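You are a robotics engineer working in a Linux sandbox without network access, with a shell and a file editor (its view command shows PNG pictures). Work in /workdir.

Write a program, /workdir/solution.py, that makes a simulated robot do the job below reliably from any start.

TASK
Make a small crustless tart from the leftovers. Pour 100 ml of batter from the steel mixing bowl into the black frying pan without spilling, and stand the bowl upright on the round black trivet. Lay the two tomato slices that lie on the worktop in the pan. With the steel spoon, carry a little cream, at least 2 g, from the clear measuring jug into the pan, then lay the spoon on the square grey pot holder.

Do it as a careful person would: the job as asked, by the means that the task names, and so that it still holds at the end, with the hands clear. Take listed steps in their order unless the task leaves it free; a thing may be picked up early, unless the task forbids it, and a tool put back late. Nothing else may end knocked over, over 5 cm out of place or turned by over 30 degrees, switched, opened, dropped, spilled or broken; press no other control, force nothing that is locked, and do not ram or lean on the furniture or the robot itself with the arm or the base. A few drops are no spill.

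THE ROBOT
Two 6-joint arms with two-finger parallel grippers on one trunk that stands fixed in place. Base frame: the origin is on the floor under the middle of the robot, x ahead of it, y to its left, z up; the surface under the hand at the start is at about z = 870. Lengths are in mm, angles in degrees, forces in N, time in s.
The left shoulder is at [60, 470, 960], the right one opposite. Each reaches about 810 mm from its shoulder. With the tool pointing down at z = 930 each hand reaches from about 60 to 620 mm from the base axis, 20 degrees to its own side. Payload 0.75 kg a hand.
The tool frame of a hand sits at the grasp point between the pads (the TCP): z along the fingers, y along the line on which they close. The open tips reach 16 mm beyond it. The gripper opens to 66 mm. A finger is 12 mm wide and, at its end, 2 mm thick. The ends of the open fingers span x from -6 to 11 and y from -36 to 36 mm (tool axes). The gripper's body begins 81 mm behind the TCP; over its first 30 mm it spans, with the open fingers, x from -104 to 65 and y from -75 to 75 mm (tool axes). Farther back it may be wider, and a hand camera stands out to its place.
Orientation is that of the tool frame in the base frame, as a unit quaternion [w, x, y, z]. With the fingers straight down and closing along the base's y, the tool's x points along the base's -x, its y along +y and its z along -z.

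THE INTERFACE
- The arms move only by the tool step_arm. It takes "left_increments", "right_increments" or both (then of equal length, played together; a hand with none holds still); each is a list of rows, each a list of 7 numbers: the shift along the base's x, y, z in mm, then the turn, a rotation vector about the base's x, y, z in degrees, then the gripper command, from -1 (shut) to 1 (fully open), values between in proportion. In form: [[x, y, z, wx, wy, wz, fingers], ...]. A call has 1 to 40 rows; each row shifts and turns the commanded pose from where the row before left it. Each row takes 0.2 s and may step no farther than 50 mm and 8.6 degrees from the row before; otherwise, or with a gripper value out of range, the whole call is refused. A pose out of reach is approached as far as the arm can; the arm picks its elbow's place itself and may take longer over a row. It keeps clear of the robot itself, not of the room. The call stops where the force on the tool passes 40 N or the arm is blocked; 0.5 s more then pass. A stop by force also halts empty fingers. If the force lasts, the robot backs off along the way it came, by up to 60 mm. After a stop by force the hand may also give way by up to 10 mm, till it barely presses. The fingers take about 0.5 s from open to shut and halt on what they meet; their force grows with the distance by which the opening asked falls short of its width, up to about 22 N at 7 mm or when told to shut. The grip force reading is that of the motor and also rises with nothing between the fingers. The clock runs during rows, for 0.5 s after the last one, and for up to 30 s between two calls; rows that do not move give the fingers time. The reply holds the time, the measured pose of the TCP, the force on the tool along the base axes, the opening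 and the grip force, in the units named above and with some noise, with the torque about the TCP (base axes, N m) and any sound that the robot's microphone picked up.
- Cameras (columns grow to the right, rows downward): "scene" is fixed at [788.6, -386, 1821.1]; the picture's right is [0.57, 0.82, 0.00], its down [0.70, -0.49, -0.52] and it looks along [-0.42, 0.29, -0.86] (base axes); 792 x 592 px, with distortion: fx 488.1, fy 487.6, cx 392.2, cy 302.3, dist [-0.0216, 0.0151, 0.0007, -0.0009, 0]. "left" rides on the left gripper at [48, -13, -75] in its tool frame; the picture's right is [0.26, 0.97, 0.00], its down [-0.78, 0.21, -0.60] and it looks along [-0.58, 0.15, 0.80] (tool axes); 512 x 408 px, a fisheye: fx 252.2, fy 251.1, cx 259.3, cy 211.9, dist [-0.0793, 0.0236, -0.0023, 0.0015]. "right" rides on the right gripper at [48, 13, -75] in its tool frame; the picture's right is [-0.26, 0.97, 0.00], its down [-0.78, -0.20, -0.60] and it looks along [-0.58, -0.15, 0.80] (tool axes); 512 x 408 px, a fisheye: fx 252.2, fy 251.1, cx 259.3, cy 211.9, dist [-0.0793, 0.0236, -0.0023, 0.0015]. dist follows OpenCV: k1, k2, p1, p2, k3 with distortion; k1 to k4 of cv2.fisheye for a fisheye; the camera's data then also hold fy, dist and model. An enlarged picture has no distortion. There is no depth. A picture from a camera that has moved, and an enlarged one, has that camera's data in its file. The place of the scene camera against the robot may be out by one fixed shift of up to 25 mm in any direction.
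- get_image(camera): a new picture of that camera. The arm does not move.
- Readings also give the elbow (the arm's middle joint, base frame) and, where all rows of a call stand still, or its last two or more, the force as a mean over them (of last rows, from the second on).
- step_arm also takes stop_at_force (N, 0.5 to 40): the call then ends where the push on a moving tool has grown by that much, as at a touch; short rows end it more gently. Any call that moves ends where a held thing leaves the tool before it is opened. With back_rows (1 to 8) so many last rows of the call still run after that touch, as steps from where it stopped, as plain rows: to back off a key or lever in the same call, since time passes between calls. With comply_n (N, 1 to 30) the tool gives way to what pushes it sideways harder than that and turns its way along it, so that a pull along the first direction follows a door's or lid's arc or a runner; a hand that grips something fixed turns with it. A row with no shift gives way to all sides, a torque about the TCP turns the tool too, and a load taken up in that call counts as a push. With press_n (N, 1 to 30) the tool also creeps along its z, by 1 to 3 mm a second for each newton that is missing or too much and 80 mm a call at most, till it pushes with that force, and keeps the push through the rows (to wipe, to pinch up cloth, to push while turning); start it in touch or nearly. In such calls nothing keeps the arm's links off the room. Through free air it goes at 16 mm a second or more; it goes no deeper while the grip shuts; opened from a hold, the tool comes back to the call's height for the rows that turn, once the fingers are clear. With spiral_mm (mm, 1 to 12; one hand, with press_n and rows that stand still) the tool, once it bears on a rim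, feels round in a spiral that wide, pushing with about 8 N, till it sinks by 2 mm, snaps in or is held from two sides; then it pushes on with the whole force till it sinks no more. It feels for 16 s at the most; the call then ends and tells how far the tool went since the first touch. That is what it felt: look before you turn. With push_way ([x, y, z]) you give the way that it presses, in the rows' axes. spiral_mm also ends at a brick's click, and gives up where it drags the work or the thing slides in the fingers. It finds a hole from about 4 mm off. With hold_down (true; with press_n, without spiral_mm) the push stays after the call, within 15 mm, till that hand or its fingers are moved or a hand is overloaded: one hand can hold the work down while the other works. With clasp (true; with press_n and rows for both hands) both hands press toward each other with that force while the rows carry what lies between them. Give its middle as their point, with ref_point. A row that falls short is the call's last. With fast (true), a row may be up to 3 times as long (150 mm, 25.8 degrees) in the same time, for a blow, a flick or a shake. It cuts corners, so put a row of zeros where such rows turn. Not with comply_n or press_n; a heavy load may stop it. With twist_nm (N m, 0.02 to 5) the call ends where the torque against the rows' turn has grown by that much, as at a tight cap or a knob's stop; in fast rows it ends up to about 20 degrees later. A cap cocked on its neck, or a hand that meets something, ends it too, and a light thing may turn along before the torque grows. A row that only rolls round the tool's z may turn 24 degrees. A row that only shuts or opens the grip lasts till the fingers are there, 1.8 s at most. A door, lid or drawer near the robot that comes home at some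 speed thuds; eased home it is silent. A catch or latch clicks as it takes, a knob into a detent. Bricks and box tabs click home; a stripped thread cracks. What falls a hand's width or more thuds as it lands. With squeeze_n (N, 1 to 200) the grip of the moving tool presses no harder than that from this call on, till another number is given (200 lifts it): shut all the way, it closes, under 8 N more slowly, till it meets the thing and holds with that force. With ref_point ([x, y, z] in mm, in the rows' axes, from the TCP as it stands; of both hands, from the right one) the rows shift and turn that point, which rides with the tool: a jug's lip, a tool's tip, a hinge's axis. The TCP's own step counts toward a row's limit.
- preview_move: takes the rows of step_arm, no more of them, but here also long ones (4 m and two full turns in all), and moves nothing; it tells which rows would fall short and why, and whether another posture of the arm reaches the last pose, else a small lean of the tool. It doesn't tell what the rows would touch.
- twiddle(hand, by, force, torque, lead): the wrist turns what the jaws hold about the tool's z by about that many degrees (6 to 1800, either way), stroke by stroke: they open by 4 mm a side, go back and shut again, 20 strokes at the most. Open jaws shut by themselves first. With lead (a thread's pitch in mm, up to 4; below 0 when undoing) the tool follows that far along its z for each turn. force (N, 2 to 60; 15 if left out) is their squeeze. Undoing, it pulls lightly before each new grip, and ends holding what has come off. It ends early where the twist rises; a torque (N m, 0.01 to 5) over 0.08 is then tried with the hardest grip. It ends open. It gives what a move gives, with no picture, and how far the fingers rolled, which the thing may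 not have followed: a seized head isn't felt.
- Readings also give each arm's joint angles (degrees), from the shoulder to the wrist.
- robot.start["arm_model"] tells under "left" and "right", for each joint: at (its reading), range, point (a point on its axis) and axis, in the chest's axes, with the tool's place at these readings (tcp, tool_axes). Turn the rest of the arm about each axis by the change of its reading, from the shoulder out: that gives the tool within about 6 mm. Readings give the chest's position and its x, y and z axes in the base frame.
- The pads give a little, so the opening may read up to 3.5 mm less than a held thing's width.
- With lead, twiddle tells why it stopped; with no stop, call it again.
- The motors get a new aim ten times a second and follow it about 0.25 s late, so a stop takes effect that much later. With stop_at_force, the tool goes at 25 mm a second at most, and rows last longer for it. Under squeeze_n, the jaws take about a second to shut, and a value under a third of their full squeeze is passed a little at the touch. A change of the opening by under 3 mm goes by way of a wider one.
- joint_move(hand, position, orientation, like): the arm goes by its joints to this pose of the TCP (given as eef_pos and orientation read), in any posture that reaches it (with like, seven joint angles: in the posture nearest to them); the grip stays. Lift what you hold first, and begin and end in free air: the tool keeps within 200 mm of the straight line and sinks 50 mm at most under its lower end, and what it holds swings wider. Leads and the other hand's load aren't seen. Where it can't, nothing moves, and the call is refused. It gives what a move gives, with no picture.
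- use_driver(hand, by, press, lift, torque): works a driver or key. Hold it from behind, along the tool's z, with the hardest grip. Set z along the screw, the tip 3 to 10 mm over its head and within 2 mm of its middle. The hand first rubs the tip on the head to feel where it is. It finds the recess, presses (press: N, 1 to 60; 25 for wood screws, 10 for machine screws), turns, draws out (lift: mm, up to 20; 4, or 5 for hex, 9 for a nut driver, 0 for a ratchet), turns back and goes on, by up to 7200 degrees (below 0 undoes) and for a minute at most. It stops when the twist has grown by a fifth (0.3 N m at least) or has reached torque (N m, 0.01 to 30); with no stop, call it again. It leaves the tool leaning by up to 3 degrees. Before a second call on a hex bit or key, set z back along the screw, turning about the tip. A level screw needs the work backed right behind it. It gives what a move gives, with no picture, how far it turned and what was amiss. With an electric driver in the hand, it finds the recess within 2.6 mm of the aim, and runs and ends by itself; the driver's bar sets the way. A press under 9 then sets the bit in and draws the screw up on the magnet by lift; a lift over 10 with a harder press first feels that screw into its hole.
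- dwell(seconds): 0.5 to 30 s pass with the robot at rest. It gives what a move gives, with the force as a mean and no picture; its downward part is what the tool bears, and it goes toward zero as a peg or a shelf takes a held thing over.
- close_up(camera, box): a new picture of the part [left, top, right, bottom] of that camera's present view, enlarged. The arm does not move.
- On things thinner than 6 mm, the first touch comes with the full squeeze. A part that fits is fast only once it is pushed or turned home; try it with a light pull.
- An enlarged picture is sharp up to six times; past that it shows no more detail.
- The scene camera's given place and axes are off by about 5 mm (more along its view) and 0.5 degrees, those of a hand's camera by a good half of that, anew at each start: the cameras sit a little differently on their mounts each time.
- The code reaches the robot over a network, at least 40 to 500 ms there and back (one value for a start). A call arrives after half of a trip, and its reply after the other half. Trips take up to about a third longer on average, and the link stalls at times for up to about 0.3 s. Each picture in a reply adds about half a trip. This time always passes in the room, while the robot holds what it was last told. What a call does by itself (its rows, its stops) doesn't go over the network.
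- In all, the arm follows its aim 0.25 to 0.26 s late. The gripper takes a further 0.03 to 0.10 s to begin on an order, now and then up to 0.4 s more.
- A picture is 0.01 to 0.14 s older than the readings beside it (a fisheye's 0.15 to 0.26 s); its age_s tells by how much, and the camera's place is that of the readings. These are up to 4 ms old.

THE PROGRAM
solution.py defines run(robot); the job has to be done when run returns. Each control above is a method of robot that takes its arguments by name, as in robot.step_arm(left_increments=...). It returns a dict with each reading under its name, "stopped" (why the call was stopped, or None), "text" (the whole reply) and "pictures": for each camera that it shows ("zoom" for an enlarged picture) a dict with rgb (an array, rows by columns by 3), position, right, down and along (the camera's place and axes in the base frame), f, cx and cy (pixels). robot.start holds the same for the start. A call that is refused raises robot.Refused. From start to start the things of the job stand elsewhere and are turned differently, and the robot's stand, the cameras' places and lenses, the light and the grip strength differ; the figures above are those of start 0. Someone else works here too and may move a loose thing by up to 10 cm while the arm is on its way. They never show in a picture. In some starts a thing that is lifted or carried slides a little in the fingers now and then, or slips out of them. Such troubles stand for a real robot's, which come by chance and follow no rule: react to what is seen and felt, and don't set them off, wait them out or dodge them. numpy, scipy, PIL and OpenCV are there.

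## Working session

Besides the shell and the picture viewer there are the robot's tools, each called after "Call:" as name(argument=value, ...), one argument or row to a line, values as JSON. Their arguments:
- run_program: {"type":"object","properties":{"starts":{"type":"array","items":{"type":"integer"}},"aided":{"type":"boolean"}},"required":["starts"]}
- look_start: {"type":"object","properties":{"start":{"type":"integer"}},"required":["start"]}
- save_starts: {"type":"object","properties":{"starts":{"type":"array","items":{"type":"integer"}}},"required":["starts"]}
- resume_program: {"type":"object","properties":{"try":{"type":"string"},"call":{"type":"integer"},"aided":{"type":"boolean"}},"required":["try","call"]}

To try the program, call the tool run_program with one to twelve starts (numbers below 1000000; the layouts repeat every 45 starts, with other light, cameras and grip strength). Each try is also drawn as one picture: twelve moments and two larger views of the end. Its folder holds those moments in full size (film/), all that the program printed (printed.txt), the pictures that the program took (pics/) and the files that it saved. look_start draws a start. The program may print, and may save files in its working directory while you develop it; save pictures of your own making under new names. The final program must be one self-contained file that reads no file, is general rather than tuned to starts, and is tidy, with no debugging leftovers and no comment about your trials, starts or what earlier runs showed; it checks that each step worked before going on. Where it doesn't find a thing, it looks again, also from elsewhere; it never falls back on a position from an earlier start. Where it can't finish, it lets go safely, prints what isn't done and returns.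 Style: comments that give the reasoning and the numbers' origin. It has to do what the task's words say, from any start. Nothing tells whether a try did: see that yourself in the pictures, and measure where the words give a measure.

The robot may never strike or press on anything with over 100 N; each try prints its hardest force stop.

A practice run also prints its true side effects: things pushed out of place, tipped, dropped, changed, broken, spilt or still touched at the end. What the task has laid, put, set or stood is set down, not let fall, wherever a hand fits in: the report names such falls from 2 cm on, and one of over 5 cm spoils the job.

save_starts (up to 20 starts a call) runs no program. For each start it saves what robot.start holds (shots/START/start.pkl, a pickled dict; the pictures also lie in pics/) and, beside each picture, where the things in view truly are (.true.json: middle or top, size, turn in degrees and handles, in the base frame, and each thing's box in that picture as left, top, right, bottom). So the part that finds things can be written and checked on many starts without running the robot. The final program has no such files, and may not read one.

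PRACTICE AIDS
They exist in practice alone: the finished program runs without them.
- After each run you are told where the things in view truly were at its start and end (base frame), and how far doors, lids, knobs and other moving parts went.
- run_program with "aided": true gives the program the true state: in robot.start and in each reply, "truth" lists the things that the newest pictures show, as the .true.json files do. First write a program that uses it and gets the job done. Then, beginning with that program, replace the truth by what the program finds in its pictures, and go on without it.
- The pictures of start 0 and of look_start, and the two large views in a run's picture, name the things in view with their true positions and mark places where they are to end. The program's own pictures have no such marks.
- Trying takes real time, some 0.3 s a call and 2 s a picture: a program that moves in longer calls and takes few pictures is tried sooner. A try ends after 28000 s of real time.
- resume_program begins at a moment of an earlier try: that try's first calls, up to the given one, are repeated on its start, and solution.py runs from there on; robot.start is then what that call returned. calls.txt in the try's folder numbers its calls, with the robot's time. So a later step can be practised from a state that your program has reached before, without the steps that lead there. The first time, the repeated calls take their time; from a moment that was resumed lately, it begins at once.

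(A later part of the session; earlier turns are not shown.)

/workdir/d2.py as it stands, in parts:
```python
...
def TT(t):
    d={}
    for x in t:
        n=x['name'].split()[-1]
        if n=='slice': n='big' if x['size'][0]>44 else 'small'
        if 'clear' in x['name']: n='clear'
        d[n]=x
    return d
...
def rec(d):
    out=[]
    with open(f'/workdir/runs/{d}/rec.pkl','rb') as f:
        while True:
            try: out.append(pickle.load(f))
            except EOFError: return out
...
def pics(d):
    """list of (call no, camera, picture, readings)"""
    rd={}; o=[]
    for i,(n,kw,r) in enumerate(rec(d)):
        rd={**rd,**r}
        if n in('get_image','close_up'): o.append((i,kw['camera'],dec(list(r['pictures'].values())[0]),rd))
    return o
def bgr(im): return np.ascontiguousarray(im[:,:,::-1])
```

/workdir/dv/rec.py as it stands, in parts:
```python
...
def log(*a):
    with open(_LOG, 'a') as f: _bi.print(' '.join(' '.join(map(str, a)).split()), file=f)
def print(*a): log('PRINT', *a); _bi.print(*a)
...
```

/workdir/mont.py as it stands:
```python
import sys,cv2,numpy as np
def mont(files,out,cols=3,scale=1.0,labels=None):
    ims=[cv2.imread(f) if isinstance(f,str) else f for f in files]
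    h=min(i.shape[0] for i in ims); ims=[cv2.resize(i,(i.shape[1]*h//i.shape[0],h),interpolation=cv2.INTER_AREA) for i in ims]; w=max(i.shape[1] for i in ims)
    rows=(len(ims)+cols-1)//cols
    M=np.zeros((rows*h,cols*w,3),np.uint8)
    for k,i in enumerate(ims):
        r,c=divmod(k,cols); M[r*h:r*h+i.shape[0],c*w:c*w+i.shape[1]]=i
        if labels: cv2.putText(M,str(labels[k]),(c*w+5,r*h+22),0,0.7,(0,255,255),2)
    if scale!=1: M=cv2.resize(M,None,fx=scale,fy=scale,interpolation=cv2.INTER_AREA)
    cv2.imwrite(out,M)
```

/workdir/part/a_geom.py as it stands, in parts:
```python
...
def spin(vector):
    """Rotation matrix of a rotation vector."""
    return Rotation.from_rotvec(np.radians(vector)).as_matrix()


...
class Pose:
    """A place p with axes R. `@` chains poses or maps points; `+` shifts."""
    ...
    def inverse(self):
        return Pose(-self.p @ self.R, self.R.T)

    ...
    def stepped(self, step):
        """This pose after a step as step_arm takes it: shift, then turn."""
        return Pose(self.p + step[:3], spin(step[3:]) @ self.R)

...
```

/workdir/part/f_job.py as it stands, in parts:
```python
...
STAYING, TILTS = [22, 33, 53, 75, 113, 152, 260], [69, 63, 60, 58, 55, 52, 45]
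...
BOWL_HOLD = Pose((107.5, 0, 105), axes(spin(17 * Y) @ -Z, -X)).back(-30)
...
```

```bash
cd /workdir; cat d2.py replay.py
```

```text
import pickle,glob,json,os,sys,time
import numpy as np, cv2
from mont import mont
np.set_printoptions(precision=1,suppress=True,linewidth=200)
for _f in sorted(glob.glob('/workdir/part/*.py')): exec(compile(open(_f).read(),_f,'exec'))
def start(s): return pickle.load(open(f'/workdir/shots/{s}/start.pkl','rb'))
def TT(t):
    d={}
    for x in t:
        n=x['name'].split()[-1]
        if n=='slice': n='big' if x['size'][0]>44 else 'small'
        if 'clear' in x['name']: n='clear'
        d[n]=x
    return d
def places(T):
    o={}
    for k,x in T.items():
        if k not in ('bowl','pan','trivet','big','small','spoon','jug','holder'): continue
        c=np.array(x['centre'][:2]); w=way(x['yaw'])[:2]
        if k=='pan': c=c-88*w
        if k=='jug': c=c-15*w
        if k=='holder': c=c-13.5*np.array([-w[1],w[0]])
        o[k]=np.r_[c,x['yaw']]
    return o
def truth(s): return places(TT(json.load(open(f'/workdir/shots/{s%45}/pics/000_scene.true.json'))['things']))
def rec(d):
    out=[]
    with open(f'/workdir/runs/{d}/rec.pkl','rb') as f:
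        while True:
            try: out.append(pickle.load(f))
            except EOFError: return out
def dec(p): return {**p,'rgb':cv2.imdecode(p['rgb'],1)}
def pics(d):
    """list of (call no, camera, picture, readings)"""
    rd={}; o=[]
    for i,(n,kw,r) in enumerate(rec(d)):
        rd={**rd,**r}
        if n in('get_image','close_up'): o.append((i,kw['camera'],dec(list(r['pictures'].values())[0]),rd))
    return o
def bgr(im): return np.ascontiguousarray(im[:,:,::-1])
# python replay.py RUN  : re-runs the current parts on the recorded replies; log in /tmp/replay.txt
from d2 import *
exec(compile(open('/workdir/dv/rec.py').read(),'rec.py','exec'))
class End(BaseException): pass
class Tape:
    class Refused(Exception): pass
    def __init__(s,d,upto=None): s.R=rec(d)[:upto]; s.i=0; s.start=s.get()
    def get(s):
        r=dict(s.R[s.i][2])
        if r.get('pictures'): r['pictures']={k:dec(p) for k,p in r['pictures'].items()}
        return r
    def __getattr__(s,name):
        def call(**kw):
            s.i+=1
            if s.i>=len(s.R) or s.R[s.i][0]!=name: raise End(s.i)
            return s.get()
        return call
def replay(d,upto=None):
    global _LOG; _LOG='/tmp/replay.txt'; open(_LOG,'w'); _T.clear()
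    try: run(Tape(d,upto),False)
    except End as e: log('END',e)
    return _J
if __name__=='__main__': replay(sys.argv[1])
```

```bash
cd /workdir && cat > t17.py <<'E'
from d2 import *
for d in sorted(glob.glob('runs/043_*')):
    d=d[5:]; last=None; L=[l for l in open(f'runs/{d}/log.txt') if l[0]=='#']
    o=[]
    for i,(n,kw,r) in enumerate(rec(d)):
        T=TT(r.get('truth') or [])
        if 'pan' in T and r.get('pictures'):
            c=np.r_[T['pan']['centre'],T['pan']['yaw']]
            if last is not None and np.abs(c-last).max()>0.6: o.append(f"#{li}-{i} {L[i-1].split()[2]} {c-last}")
            last=c; li=i
    print(d,last,*o,sep='\n    ')
E
python t17.py; python - <<'E'
import cv2,glob
import numpy as np
fs=sorted(glob.glob('/workdir/runs/043_start110/film/*'))
print(cv2.imread(fs[3]).shape)
E
```

```text
043_start101
    [576. -37. 913.  -2.]
    #161-168 lay_slice/look [-2. -7.  0. -2.]
043_start104
    [578.  19. 913.   0.]
    #181-188 lay_slice/look [ 0. -1.  0.  0.]
043_start107
    [627. -33. 913.  -1.]
    #175-181 lay_slice/look [-1. -3.  0. -1.]
043_start110
    [677. -33. 913.  -1.]
    #151-157 lay_slice/look [-1. -3.  0. -1.]
043_start113
    [577. -34. 913.  -1.]
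    #154-161 lay_slice/look [-1. -4.  0. -1.]
043_start118
    [577.  18. 913.  -1.]
    #163-170 lay_slice/look [-1. -2.  0.  0.]
    #225-232 lay_slice/look [ 0.  0.  0. -1.]
043_start122
    [578. -30. 913.   0.]
043_start125
    [577. -32. 913.   0.]
    #152-159 lay_slice/look [-1. -1.  0.  0.]
    #220-227 lay_slice/look [ 0. -1.  0.  0.]
043_start129
    [676. -37. 913.  -1.]
    #152-159 lay_slice/look [-2. -7.  0. -1.]
043_start133
    [628. -30. 913.   0.]
043_start136
    [627. -32. 913.  -1.]
    #208-214 lay_slice/look [-1. -2.  0. -1.]
043_start139
    [627. -37. 913.  -2.]
    #147-154 lay_slice/look [-1. -7.  0. -2.]
(400, 640, 3)
```

View /workdir/runs/043_start125/film.png

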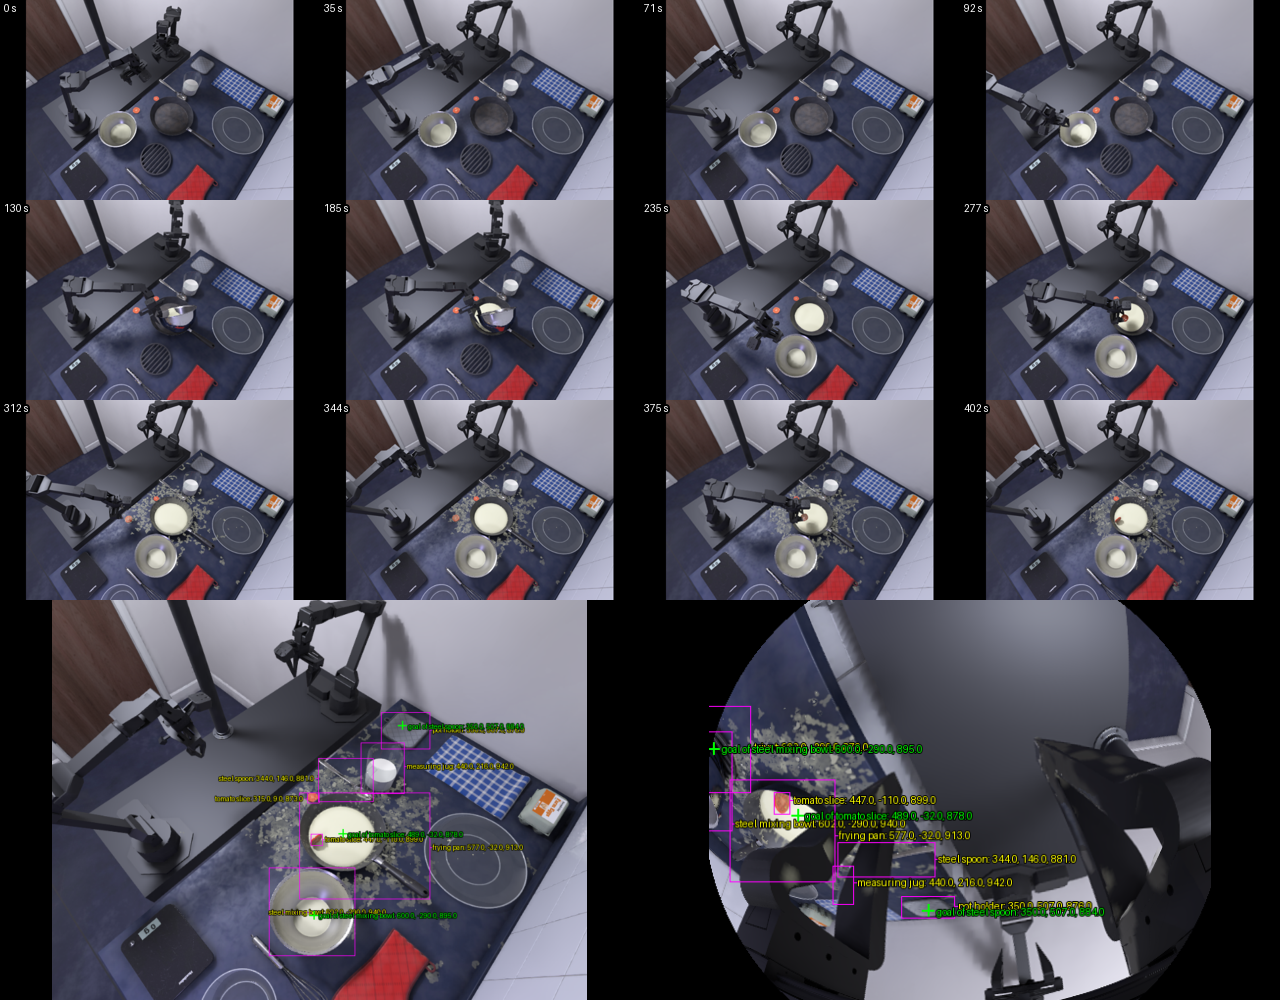

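```bash
cd /workdir && awk '/^#144 /,/^#163 /' runs/043_start125/log.txt | cut -c1-190; echo; awk '/^#153 /,/^#172 /' runs/043_start101/log.txt | cut -c1-190; python - <<'E'
from d2 import *
ims=[]
for d,a,b in (('043_start125',150,162),('043_start101',159,170),('043_start139',145,156)):
    for i,c,p,rd in pics(d):
        if a<=i<=b and c!='scene': ims.append(bgr(p['rgb'])); print(d,i,c,[(k,x['centre'],x['tilt'],x['size']) for k,x in TT(rd['truth']).items() if k in('big','small')])
cv2.imwrite('v/a.png',mont(ims,2) if 0 else np.vstack([np.hstack(ims[i:i+2]) for i in range(0,len(ims)-1,2)]))
E
```

```text
#144 t266.2 lay_slice/take_slice/take/grip r1 [ 279.3 -155.5 886.4] lag 1,1,-1 F 3,2,-3 w62.1
#145 t268.3 lay_slice/take_slice/take/grip r1 [ 279.1 -155.5 886.9] lag 2,1,-1 F 5,7,-1 w47.0
#146 t270.8 lay_slice/settle r8 [ 276.1 -156.3 953.1] lag 3,1,7 F 0,2,-10 w47.0
#147 t272.0 lay_slice/settle r1 [ 279.4 -156.5 960.8] lag 3,2,7 F 4,4,-5 w47.0
#148 t275.6 lay_slice/settle r14 [472.8 -99.2 968.4] lag 7,1,0 F -14,-11,-1 w47.0
#149 t276.7 lay_slice/settle r1 [477.2 -96.9 961. ] lag 6,0,-1 F -14,-11,-3 w47.0
#150 t lay_slice/locate/look ['scene']
HELD slice err[ 0.1 -0.6 -1.7] yaw -14/-125.0 tilt 16/16
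#151 t278.6 lay_slice/locate/look [0.5]
#152 t lay_slice/locate/look ['right']
FIND pan v2 0.30 [491.8 -29.2] g0.0 err[1.8 0.8 0. ] yaw -0/0.0 tilt 0/0
#153 t281.8 lay_slice/settle r8 [479.8 -95.9 905.2] lag 3,-1,-7 F 2,1,6 w47.0
#154 t282.8 lay_slice/settle r1 [477.8 -97.7 899.6] lag 2,-2,-8 F 1,1,4 w47.0
#155 t284.1 lay_slice/release/grip r1 [477.1 -98.7 898.3] lag 3,-1,-6 F -3,-1,3 w54.9
#156 t285.7 lay_slice/release/grip r1 [476.8 -98.8 897.6] lag 3,-1,-6 F 2,2,4 w59.9
#157 t288.2 lay_slice/shift r8 [ 438.4 -133.1 977.3] lag 0,-3,10 F 13,12,0 w59.9 [('heard', 'thud, thud')]
#158 t289.6 lay_slice/look [0.5]
MOVED big [483.0, -91.0, 950.0] [448.0, -70.0, 890.0] 37.0 33
#159 t lay_slice/look ['right']
#160 t292.1 lay_slice/park/rise r5 [ 438.5 -131.4 1064.7] lag -1,-3,15 F 0,-1,-7 w59.9 [('heard', 'thud')]
#161 t295.4 lay_slice/park/swing r12 [ 60. -211. 1124.8] lag 0,-9,-5 F 2,11,8 w59.9
MOVED big [448.0, -70.0, 890.0] [336.0, -241.0, 902.0] -78.0 111
#162 t lay_slice/look ['scene']
FIND slice v2 0.00 NO [448.4 -47. ] g0.0 err[133.4 -56. 5. ] yaw -0/-175.0 tilt 0/0
PRINT Trouble: the slice is not seen in the pan.
#163 t297.1 recover/release/grip r1 [ 59.1 -212.6 1123.8] lag 1,-7,-4 F 2,8,2 w59.9

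#153 t222.4 lay_slice/take_slice/take/grip r1 [301.7 -21.7 888.4] lag -1,2,-1 F 8,16,7 w61.9
#154 t225.2 lay_slice/take_slice/take/grip r1 [304.7 -26.2 888.2] lag -3,6,-1 F 6,7,6 w39.2
#155 t227.3 lay_slice/settle r8 [302.5 -29.2 943.1] lag 2,3,17 F -2,-2,-10 w39.2
#156 t228.3 lay_slice/settle r2 [306.2 -28. 959.5] lag 1,5,18 F 1,-1,-8 w39.2
#157 t231.6 lay_slice/settle r13 [477.6 -99.6 977.5] lag 5,3,0 F -13,-9,-2 w39.2
#158 t232.6 lay_slice/settle r2 [481.9 -99.3 963.7] lag 3,4,-3 F -10,-9,-1 w39.2
#159 t lay_slice/locate/look ['scene']
HELD slice err[5.7 1. 1.9] yaw 9/113.0 tilt 16/17
#160 t233.8 lay_slice/locate/look [0.5]
#161 t lay_slice/locate/look ['right']
FIND pan v2 0.19 [496.4 -29.6] g0.0 err[6.4 0.4 0. ] yaw -0/0.0 tilt 0/0
#162 t236.0 lay_slice/settle r8 [483.9 -96.9 908.7] lag 1,2,-9 F 2,4,6 w39.2
#163 t237.0 lay_slice/settle r2 [482.9 -97.8 899.4] lag -1,1,-10 F 3,2,5 w39.2
#164 t238.4 lay_slice/release/grip r1 [481.8 -98.6 897.8] lag 0,1,-8 F -4,-2,0 w47.2
#165 t239.3 lay_slice/release/grip r1 [481.7 -98.2 897.9] lag 0,1,-8 F 0,0,0 w60.1
#166 t241.5 lay_slice/shift r8 [ 442.4 -133. 975.7] lag -2,0,9 F 15,12,0 w60.1
#167 t242.5 lay_slice/look [0.5]
MOVED small [482.0, -95.0, 949.0] [527.0, -71.0, 878.0] -64.0 180
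#168 t lay_slice/look ['right']
#169 t244.2 lay_slice/park/rise r5 [ 441.7 -133.1 1064. ] lag 0,0,16 F -2,-1,-9 w60.1
#170 t247.1 lay_slice/park/swing r12 [ 59.9 -215.3 1126.4] lag 0,-5,-7 F 1,12,8 w60.1
#171 t lay_slice/look ['scene']
FIND slice v2 0.50 [531.5 -72.4] g-2.0 err[ 4.5 -1.4 0. ] yaw 0/-64.0 tilt 0/180
#172 t lay_slice/locate/look ['scene']
043_start125 152 right [('big', [483.0, -91.0, 950.0], 16, [48.0, 48.0, 5.0]), ('small', [315.0, 9.0, 873.0], 0, [40.0, 40.0, 5.0])]
043_start125 159 right [('big', [448.0, -70.0, 890.0], 33, [48.0, 48.0, 5.0]), ('small', [315.0, 9.0, 873.0], 0, [40.0, 40.0, 5.0])]
043_start101 161 right [('big', [289.0, -154.0, 873.0], 0, [48.0, 48.0, 5.0]), ('small', [482.0, -95.0, 949.0], 17, [40.0, 40.0, 5.0])]
043_start101 168 right [('big', [289.0, -154.0, 873.0], 0, [48.0, 48.0, 5.0]), ('small', [527.0, -71.0, 878.0], 180, [40.0, 40.0, 5.0])]
043_start139 147 right [('big', [347.0, -151.0, 873.0], 0, [48.0, 48.0, 5.0]), ('small', [536.0, -94.0, 951.0], 17, [40.0, 40.0, 5.0])]
043_start139 154 right [('big', [347.0, -151.0, 873.0], 0, [48.0, 48.0, 5.0]), ('small', [568.0, -37.0, 1103.0], 84, [40.0, 40.0, 5.0])]
```

View /workdir/v/a.png

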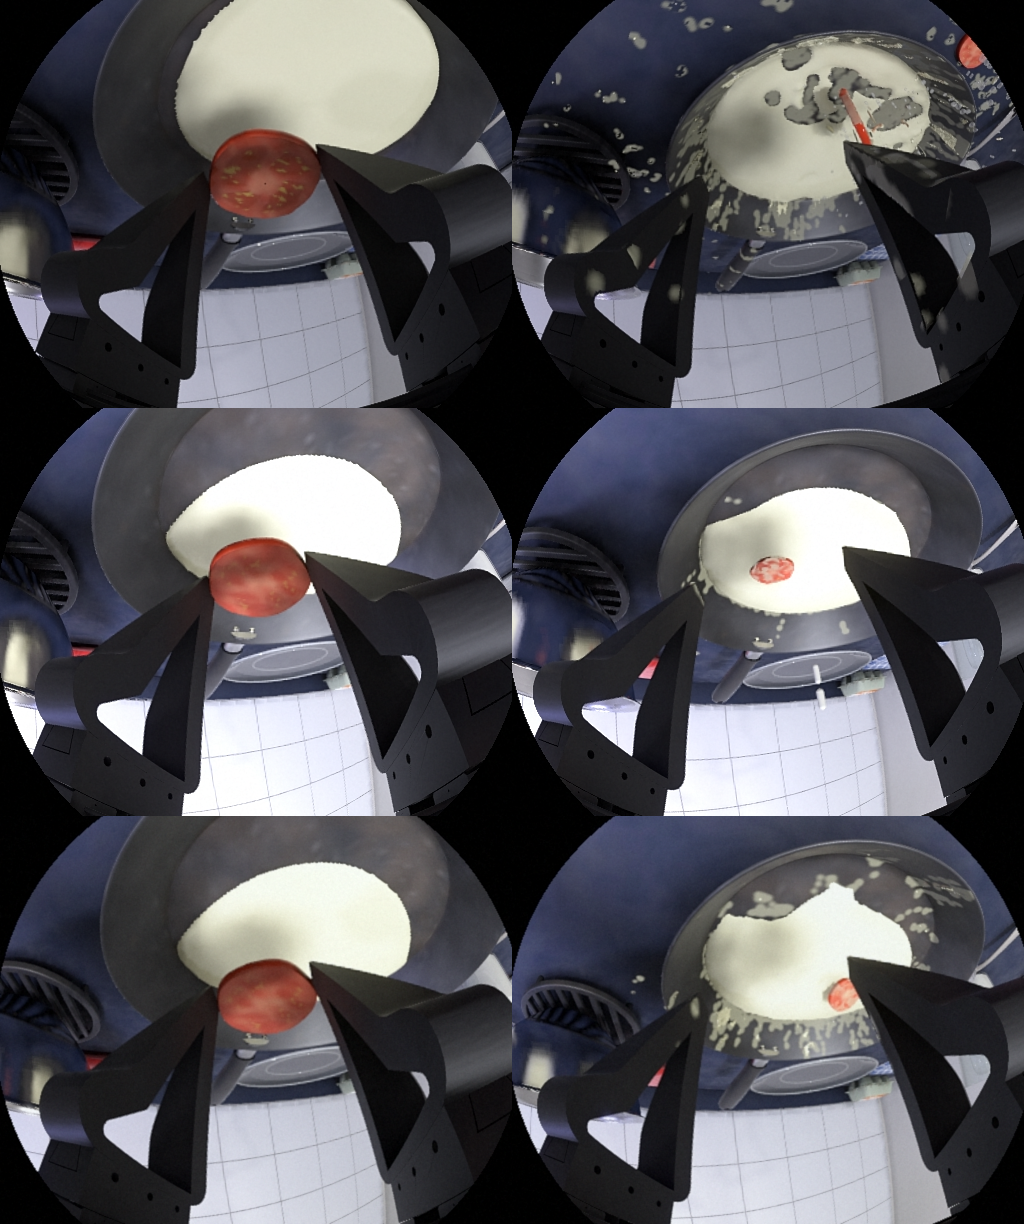

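```bash
cd /workdir && awk '/^#42 /,/^#85 /' runs/043_start122/log.txt | grep -v "look \[" | cut -c1-170; python - <<'E'
from d2 import *
ims=[]
for d,n in (('043_start122',[0,3,8]),('043_start118',[0,1]),('043_start129',[0])):
    L=[l for l in open(f'runs/{d}/log.txt') if l[0]=='#']
    P=[(i,p) for i,c,p,rd in pics(d) if c=='right' and 'gauge' in L[i-1]]
    ims+=[bgr(P[k][1]['rgb']) for k in n]
cv2.imwrite('v/a.png',np.vstack([np.hstack(ims[i:i+3]) for i in (0,3)]))
E
```

```text
FIND bowl v1 0.82 [ 329.2 -357.3] g0.0 err[-4.8 1.7 0.5] yaw 0/167.0 tilt 0/0
#43 t74.0 pour_batter/take_bowl/approach/grip r1 [ 59.8 -224.5 1121.8] lag 1,2,-4 F -1,2,1 w60.2
#44 t79.1 pour_batter/take_bowl/approach/travel/swing r21 [ 215.6 -405.8 1086.4] lag 1,1,-6 F 6,3,10 w60.2
#45 t80.8 pour_batter/take_bowl/approach/travel/settle r4 [ 215.2 -406.8 1029.7] lag 1,2,-7 F 8,3,9 w60.2
#46 t81.8 pour_batter/take_bowl/approach/travel/settle r1 [ 215.8 -405.3 1025.6] lag 2,3,-10 F -1,-2,8 w60.2
#47 t82.8 pour_batter/take_bowl/approach/travel/settle r1 [ 215.8 -403.7 1023.1] lag 3,3,-10 F -3,1,8 w60.2
FIND bowl v2 0.53 [ 330.3 -357.6] g-0.1 err[-3.7 1.4 0.5] yaw 0/167.0 tilt 0/0
#51 t86.5 pour_batter/take_bowl/settle r2 [ 224.2 -400.9 999.9] lag 2,3,-11 F -4,2,7 w60.2
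#52 t88.5 pour_batter/take_bowl/settle r6 [ 239. -394.8 946.8] lag 2,3,-10 F -2,2,8 w60.2
#53 t89.8 pour_batter/take_bowl/take/grip r1 [ 239. -395.3 945.4] lag 2,3,-9 F -1,0,9 w19.8
#54 t90.8 pour_batter/take_bowl/take/grip r1 [ 238.8 -395.3 944.6] lag 2,3,-8 F -3,0,6 w11.8
#55 t93.5 pour_batter/take_bowl/shift r9 [ 235.2 -396.2 973.3] lag 6,4,3 F 4,2,-16 w11.8
#56 t95.8 pour_batter/take_bowl/settle r7 [ 233.8 -396.5 1031.8] lag 4,3,1 F -4,-5,-14 w23.7
#57 t96.8 pour_batter/take_bowl/settle r1 [ 235.9 -395.5 1038.7] lag 3,3,2 F 0,2,-14 w23.7
HELD bowl err[29.5 9.2 57.3] yaw -157/167.0 tilt 3/36
FIND pan v1 0.68 [485.8 -28.6] g-0.0 err[-4.2 1.4 0. ] yaw 0/0.0 tilt 0/0
#59 t99.6 pour_batter/swing l7 [ 268.8 223. 1151.1] lag 5,-4,-1 F -7,7,-8 w65.9
#60 t106.2 pour_batter/gauge/settle r29 [ 453.4 -128.4 1028.3] lag 3,6,9 F -19,-16,-13 w17.3
#61 t110.1 pour_batter/gauge [3]
GAUGE None slip[-0. 0. -0. 0. -0. -0.] err[ 1. 4.9 29.4] yaw -124/-156.0 tilt 0/14
#64 t113.7 pour_batter/gauge/settle r3 [ 439.3 -141.3 1012.6] lag 0,1,24 F 21,17,2 w16.6
#65 t115.4 pour_batter/gauge/settle r3 [ 436.6 -143.8 1035.3] lag -1,2,25 F 12,11,-5 w16.3
#66 t119.2 pour_batter/gauge [3]
GAUGE None slip[-0. 0. -0. 0. 0. -0.] err[-0.4 1.8 23.4] yaw -124/-155.0 tilt 0/10
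#69 t122.8 pour_batter/gauge/settle r3 [ 419.2 -160.9 1040.2] lag -1,1,20 F 19,14,3 w16.0
#70 t126.7 pour_batter/gauge [3]
GAUGE None slip[-0. -0. -0. 0. -0. 0.] err[-0.5 2.1 24. ] yaw -124/-155.0 tilt 0/10
PRINT Trouble: the batter in the bowl can't be gauged.
#73 t129.9 recover/release/grip l1 [ 272.5 221.9 1153.2] lag 2,-3,-3 F -2,2,0 w65.9
#74 t130.9 recover/release/grip l1 [ 272.5 221.8 1153.2] lag 2,-3,-3 F -1,2,0 w65.9
#75 t133.2 recover/park/swing l7 [ 60.5 218.3 1122.7] lag -1,2,-3 F 1,-10,7 w65.9
HELD bowl err[-0.6 1.5 23.9] yaw -124/-155.0 tilt 1/10
FIND pan v1 0.36 [485.5 -28.7] g-0.0 err[-4.5 1.3 0. ] yaw 0/0.0 tilt 0/0
#77 t136.1 pour_batter/swing l7 [ 270.5 222.9 1150.7] lag 3,-4,-1 F -7,6,-8 w65.9
#78 t137.9 pour_batter/gauge/settle r5 [ 450.1 -130.8 1053.2] lag 3,6,7 F -18,-15,-16 w16.0
#79 t139.1 pour_batter/gauge/settle r2 [ 452.3 -125.3 1036.8] lag 3,6,7 F -18,-16,-14 w16.0
#80 t142.9 pour_batter/gauge [3]
GAUGE None slip[-0. 0. -0. 0. 0. 0.] err[-0.9 1.1 22.3] yaw -124/-155.0 tilt 0/10
#83 t146.6 pour_batter/gauge/settle r3 [ 438.2 -138.4 1019.7] lag 0,1,24 F 21,18,2 w15.7
#84 t147.8 pour_batter/gauge/settle r2 [ 436.5 -143.4 1037.1] lag -1,1,23 F 19,17,2 w15.7
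#85 t151.6 pour_batter/gauge [3]
```

View /workdir/v/a.png

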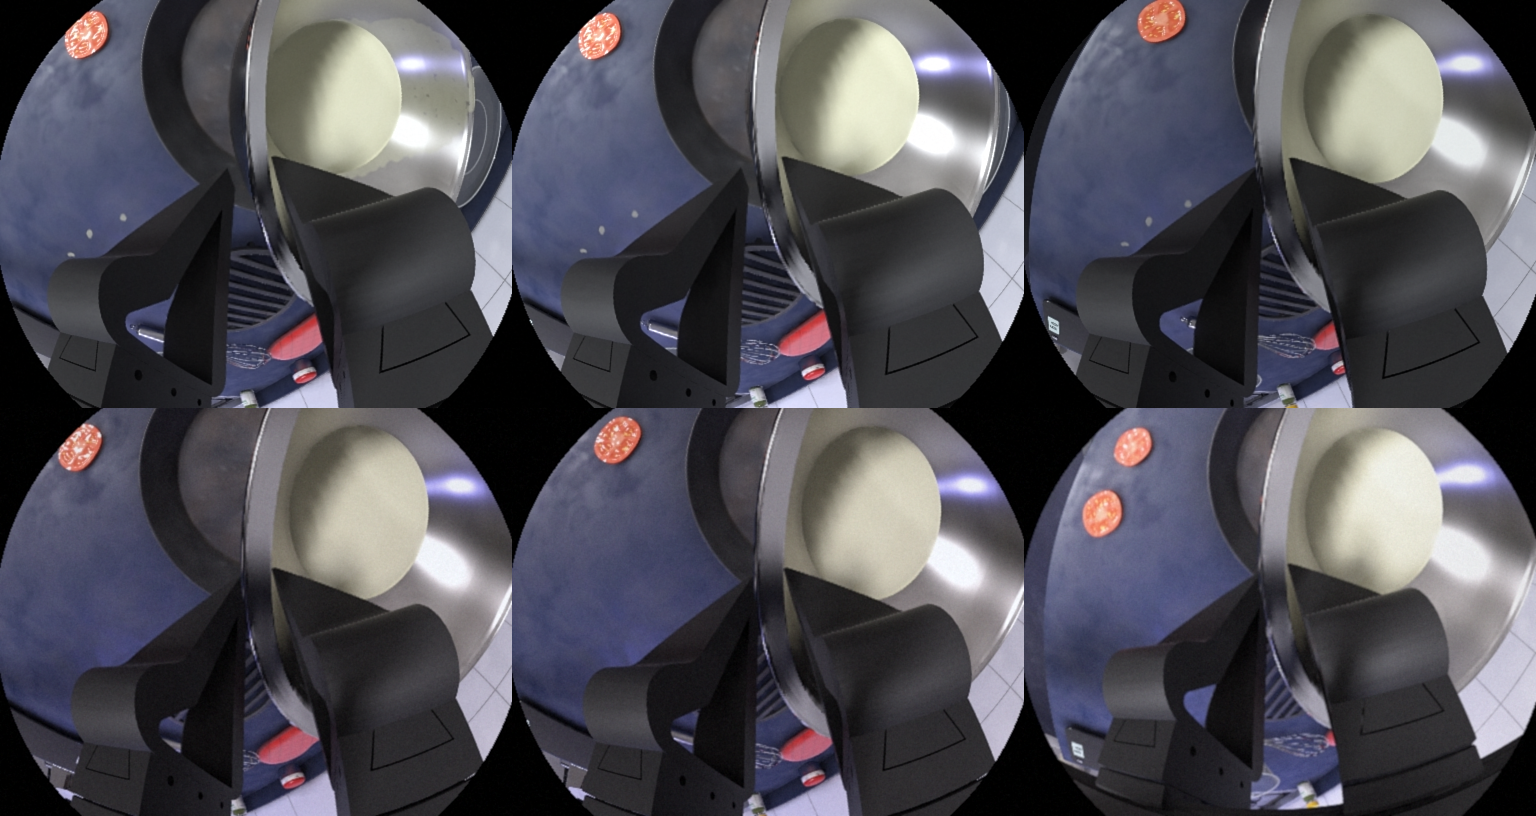

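```bash
cd /workdir && python - <<'E'
from d2 import *
R=rec('043_start122')
for i in list(range(52,66))+list(range(95,113)):
    n,kw,r=R[i]
    if n=='step_arm' and 'right_increments' in kw: print(i,r['time'],r['right_gripper_width'],r['right_finger_force'],r['right_moment'],r.get('heard'),r['right_eef_pos'])
print(R[56][2]['text'][:900])
E
grep -n -B6 -A12 "STOP" runs/043_start104/log.txt | cut -c1-200 | head -40; grep -h "STOP" runs/04[23]*/log.txt | cut -c1-220; for d in runs/043_*; do python - $d <<'E'
import sys
from d2 import *
R=rec(sys.argv[1][5:]); L=[l for l in open(sys.argv[1]+'/log.txt') if l[0]=='#']
print(sys.argv[1][-3:],[(R[i+1][2]['right_gripper_width'],R[i+1][2]['right_finger_force']) for i,l in enumerate(L) if 'take_bowl/shift' in l])
E
done
```

```text
52 88.5 60.2 0.1 [-0.23, 0.34, 0.02] None [242.0, -393.0, 949.0]
53 89.8 19.8 0.1 [-0.18, 0.37, 0.03] None [242.0, -393.5, 947.6]
54 90.8 11.8 32.5 [-0.16, 0.46, 0.02] None [241.8, -393.5, 946.8]
55 93.5 11.8 33.1 [0.03, 0.02, 0.02] None [238.1, -394.2, 975.4]
56 95.8 23.7 32.8 [0.11, -0.07, 0.04] None [236.4, -394.4, 1033.8]
57 96.8 23.7 33.1 [-0.09, -0.14, -0.07] None [238.5, -393.5, 1040.8]
60 106.2 17.3 32.9 [-0.18, -0.14, -0.1] None [456.6, -127.2, 1030.1]
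64 113.7 16.6 33.0 [-0.68, 0.49, 0.03] None [442.5, -139.9, 1014.4]
65 115.4 16.3 32.7 [-0.26, -0.03, -0.03] None [439.7, -142.5, 1037.2]
97 170.0 15.7 33.0 [0.03, -0.01, -0.01] None [452.2, -129.2, 1054.5]
98 171.2 15.7 32.9 [0.02, -0.05, -0.02] None [455.7, -124.2, 1038.5]
102 178.7 13.8 32.6 [-0.68, 0.52, -0.02] None [441.3, -137.6, 1022.4]
103 179.9 12.5 33.1 [-0.74, 0.51, 0.02] None [439.6, -142.0, 1038.3]
107 187.4 12.5 33.2 [-0.63, 0.58, 0.03] None [421.0, -159.1, 1040.9]
time: 95.8
left_eef_pos: [58.4, 220.9, 1122.6]
left_orientation: [0.052, 0.704, 0.705, -0.065]
left_contact_force: [0.2, -3.2, 0.1]
left_moment: [-0.08, -0.06, 0.08]
left_gripper_width: 65.9
left_finger_force: 0.0
left_joint angles: [89.5, -25.9, 0.0, 103.7, 1.1, 92.7, -0.2]
left_elbow: [58.9, 547.1, 1255.9]
right_eef_pos: [236.4, -394.4, 1033.8]
right_orientation: [0.061, 0.554, 0.824, 0.104]
right_contact_force: [-4.2, -4.6, -14.5]
right_moment: [0.11, -0.07, 0.04]
right_gripper_width: 23.7
right_finger_force: 32.8
right_joint angles: [22.3, -41.9, 0.0, 130.9, 0.9, 77.1, 90.1]
right_elbow: [-84.2, -528.9, 1223.0]
right joints allow a turn about the tool's z of: [80.0, -260.0]
chest position: [-0.2, 0.2, 959.9]
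chest axes: [[1.0, 0.0, 0.0], [0.0, 1.0, 0.0], [0.0, 0.0, 1.0]]
179-#139 t229.2 lay_slice/take_slice/touch_down/shift r1 [272.9 -13.3 895.4] lag 1,4,-7 F 2,2,6 w65.9
180-#140 t230.1 lay_slice/take_slice/touch_down/shift r1 [272.7 -13.7 892.2] lag 1,4,-8 F 1,3,6 w65.9
181-#141 t231.0 lay_slice/take_slice/touch_down/shift r1 [272.9 -13.3 887.8] lag 0,4,-7 F 2,4,6 w65.9
182-#142 t231.8 lay_slice/take_slice/touch_down/shift r1 [273. -13.3 887.1] lag 0,4,-11 F 2,4,14 w65.9
183-#143 t232.9 lay_slice/take_slice/touch_down/relax r2 [272.1 -14.3 887.4] lag 1,1,-1 F 9,17,3 w65.9
184-#144 t234.0 lay_slice/take_slice/take/grip r1 [273.1 -15.6 887.5] lag 0,2,-1 F 9,17,5 w62.2
185:#145 t237.0 lay_slice/take_slice/take/grip r1 [275.9 -19. 887.3] lag -3,6,-1 F 1,2,1 w27.5 STOP stopped in row 1 (right hand): the held thing left the tool; the commanded pose is now the measured 
186-PRINT Trouble: the right arm was stopped: stopped in row 1 (right hand): the held thing left the tool; the commanded pose is now the measured one.
187-#146 t238.0 recover/release/grip r1 [276. -18.4 887.5] lag 0,0,0 F 3,6,2 w35.7
188-#147 t238.9 recover/release/grip r1 [275.8 -18.9 887.4] lag 0,0,0 F -3,-5,-2 w39.7
189-#148 t240.8 recover/shift r6 [267.8 -36.1 940.8] lag 1,0,14 F 0,1,-9 w39.7
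190-#149 t242.9 recover/park/rise r7 [ 268.3 -32.6 1076.9] lag -1,-4,3 F -6,-9,-8 w39.7
191-#150 t245.4 recover/park/swing r9 [ 62.3 -211.3 1126.6] lag -3,-9,-7 F 2,10,7 w39.7
192-#151 t246.3 recover/release/grip l1 [ 59. 221.6 1122.6] lag 1,-2,-3 F 0,1,2 w65.9
193-#152 t247.2 recover/release/grip l1 [ 59.1 221.7 1122.6] lag 1,-2,-3 F -1,-1,1 w65.9
194-#153 t248.0 recover/park/swing l1 [ 59.1 221.7 1122.6] lag 1,-2,-3 F 1,-1,1 w65.9
195-MOVED small [277.0, -8.0, 873.0] [288.0, 4.0, 873.0] -154.0 0
196-#154 t lay_slice/locate/look ['scene']
197-FIND pan v1 0.57 [487.7 23.4] g-0.1 err[-2.3 3.4 0. ] yaw 0/0.0 tilt 0/0
#145 t237.0 lay_slice/take_slice/take/grip r1 [275.9 -19. 887.3] lag -3,6,-1 F 1,2,1 w27.5 STOP stopped in row 1 (right hand): the held thing left the tool; the commanded pose is now the measured one [('stopped in row 1 
101 [(12.1, 32.5)]
104 [(12.2, 33.4)]
107 [(12.2, 33.2)]
110 [(12.5, 26.7)]
113 [(12.4, 30.2)]
118 [(12.5, 30.5)]
122 [(11.8, 33.1)]
125 [(12.8, 33.4)]
129 [(10.5, 33.3)]
133 [(12.7, 32.7)]
136 [(11.1, 28.3)]
139 [(10.8, 32.6)]
```

```bash
cd /workdir && grep -h MOVED runs/04[23]*/log.txt | grep -v -E "big|small" | cut -c1-150; cat t15.py t16.py; python - <<'E'
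import re,glob
from d2 import *
for d in sorted(glob.glob('runs/04[23]_*')):
    prev=None;tilt=None
    for l in open(d+'/log.txt'):
        if l.startswith('GAUGE') and 'None' not in l:
            v=float(l.split()[1]); s=np.array(re.search(r'slip\[(.*?)\]',l).group(1).split(),float)
            if tilt:
                H0=BOWL_HOLD.stepped(prev);H1=BOWL_HOLD.stepped(s)
                t=(Pose(R=spin(X*tilt))@H0@H1.inverse()).tilt
                print(d[-3:],f"{v:.1f} tilt {tilt} post {t:.1f} table {np.interp(v,STAYING,TILTS):.1f}  err pre {tilt-np.interp(v,STAYING,TILTS):.1f} post {t-np.interp(v,STAYING,TILTS):.1f}")
            prev=s;tilt=None
        if l.startswith('POUR'): tilt=float(l.split()[-1])
E
```

```text
MOVED bowl [600.0, -294.0, 1011.0] [603.0, -290.0, 940.0] 66.0 0
MOVED bowl [599.0, -291.0, 1014.0] [602.0, -288.0, 940.0] -85.0 0
MOVED bowl [598.0, -241.0, 1008.0] [599.0, -240.0, 940.0] -102.0 0
MOVED bowl [649.0, -292.0, 1011.0] [650.0, -290.0, 940.0] 73.0 0
MOVED bowl [700.0, -290.0, 1013.0] [702.0, -288.0, 940.0] -100.0 0
MOVED bowl [661.0, -293.0, 1015.0] [666.0, -291.0, 940.0] 176.0 0
MOVED bowl [600.0, -239.0, 1012.0] [603.0, -237.0, 940.0] 6.0 0
MOVED bowl [600.0, -291.0, 1011.0] [602.0, -290.0, 940.0] -99.0 0
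MOVED bowl [696.0, -289.0, 1017.0] [700.0, -289.0, 940.0] -95.0 0
MOVED bowl [649.0, -292.0, 1006.0] [652.0, -291.0, 940.0] 102.0 0
MOVED bowl [680.0, -292.0, 1003.0] [677.0, -288.0, 940.0] -96.0 0
MOVED bowl [702.0, -289.0, 1011.0] [702.0, -293.0, 940.0] -16.0 0
import replay as RP
from replay import *
from t10 import dots
import inspect,textwrap
G=[]; g0=RP.Bowl.gauge
def g(self,v):
    a=type('A',(),dict(pose=v.arm.pose,held=v.arm.held))(); r=g0(self,v); w=RP._cp.copy(v); w.arm=None; G.append((w.__dict__,a.pose.__dict__,a.held.__dict__)); return r
RP.Bowl.gauge=g
for s in (0,3,36,30): replay(f'042_start{s}',100 if s==30 else 76)
pickle.dump(G,open('v/G.pkl','wb')); print(len(G))
from d2 import *
from t10 import dots,oldview
src=open('part/d_things.py').read(); src=src[src.index('class Bowl'):src.index('class Pan')].replace("        if count < 27","        global LL; LL=count,state\n        if count < 27")
exec(src); L=[]; g=np.random.default_rng(0)
for vd,p,h in [pickle.load(open('v/G.pkl','rb'))[i] for i in (0,2,3,5,6,8,9,10)]:
    v=View.__new__(View); v.__dict__.update(vd); L.append((v,Pose(p['p'],p['R']),Pose(h['p'],h['R'])))
for k in (1,2,3,4):
    v,a,j=oldview(f'009_start30/r{k}'); v.clear=v.whole; L.append((v,a.pose,a.pose@BOWL_HOLD.inverse()))
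for v,p,h in L:
    t0=time.time()
    for i in range(4):
        hh=h.turned(p.R@(g.uniform(-1,1,3)*[3,9,5]*(i>0)),p.back(30).p)+p.z*g.uniform(-9,9)*(i>0)
        v.arm=type('A',(),dict(pose=p,held=hh))(); r=Bowl().gauge(v)[0]; print(r and round(r,1),LL[0],LL[1] if i==0 else '',end=' | ')
    print(round((time.time()-t0)/4,1))
t30 85.2 tilt 57.9 post 57.3 table 57.2  err pre 0.7 post 0.1
t30 54.7 tilt 60.6 post 60.0 table 59.8  err pre 0.8 post 0.2
101 73.8 tilt 57.6 post 57.5 table 58.1  err pre -0.5 post -0.6
101 52.9 tilt 59.6 post 59.1 table 60.0  err pre -0.4 post -0.9
104 106.5 tilt 58.0 post 55.5 table 55.5  err pre 2.5 post 0.0
104 36.8 tilt 61.6 post 61.6 table 62.4  err pre -0.8 post -0.8
107 73.5 tilt 57.4 post 57.8 table 58.1  err pre -0.7 post -0.3
107 57.0 tilt 59.4 post 59.4 table 59.6  err pre -0.2 post -0.2
107 50.5 tilt 59.8 post 59.8 table 60.4  err pre -0.6 post -0.6
110 111.6 tilt 57.3 post 55.3 table 55.1  err pre 2.2 post 0.1
110 39.2 tilt 61.3 post 60.7 table 62.1  err pre -0.8 post -1.4
113 81.4 tilt 57.5 post 56.8 table 57.5  err pre 0.0 post -0.7
113 53.2 tilt 59.9 post 59.4 table 60.0  err pre -0.1 post -0.6
118 96.8 tilt 57.8 post 56.2 table 56.3  err pre 1.5 post -0.1
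118 42.8 tilt 61.2 post 61.2 table 61.5  err pre -0.3 post -0.3
125 94.2 tilt 57.7 post 56.0 table 56.5  err pre 1.2 post -0.4
125 43.9 tilt 60.7 post 60.7 table 61.4  err pre -0.7 post -0.7
129 69.5 tilt 58.0 post 57.7 table 58.5  err pre -0.5 post -0.8
129 44.5 tilt 60.4 post 60.7 table 61.3  err pre -0.9 post -0.6
133 105.4 tilt 57.5 post 55.2 table 55.6  err pre 1.9 post -0.4
133 42.3 tilt 60.9 post 60.6 table 61.6  err pre -0.7 post -1.0
136 96.4 tilt 57.2 post 56.7 table 56.3  err pre 0.9 post 0.4
136 55.6 tilt 60.6 post 59.5 table 59.8  err pre 0.8 post -0.3
139 73.8 tilt 57.6 post 54.2 table 58.1  err pre -0.5 post -3.9
139 52.6 tilt 59.8 post 59.7 table 60.1  err pre -0.3 post -0.4
```

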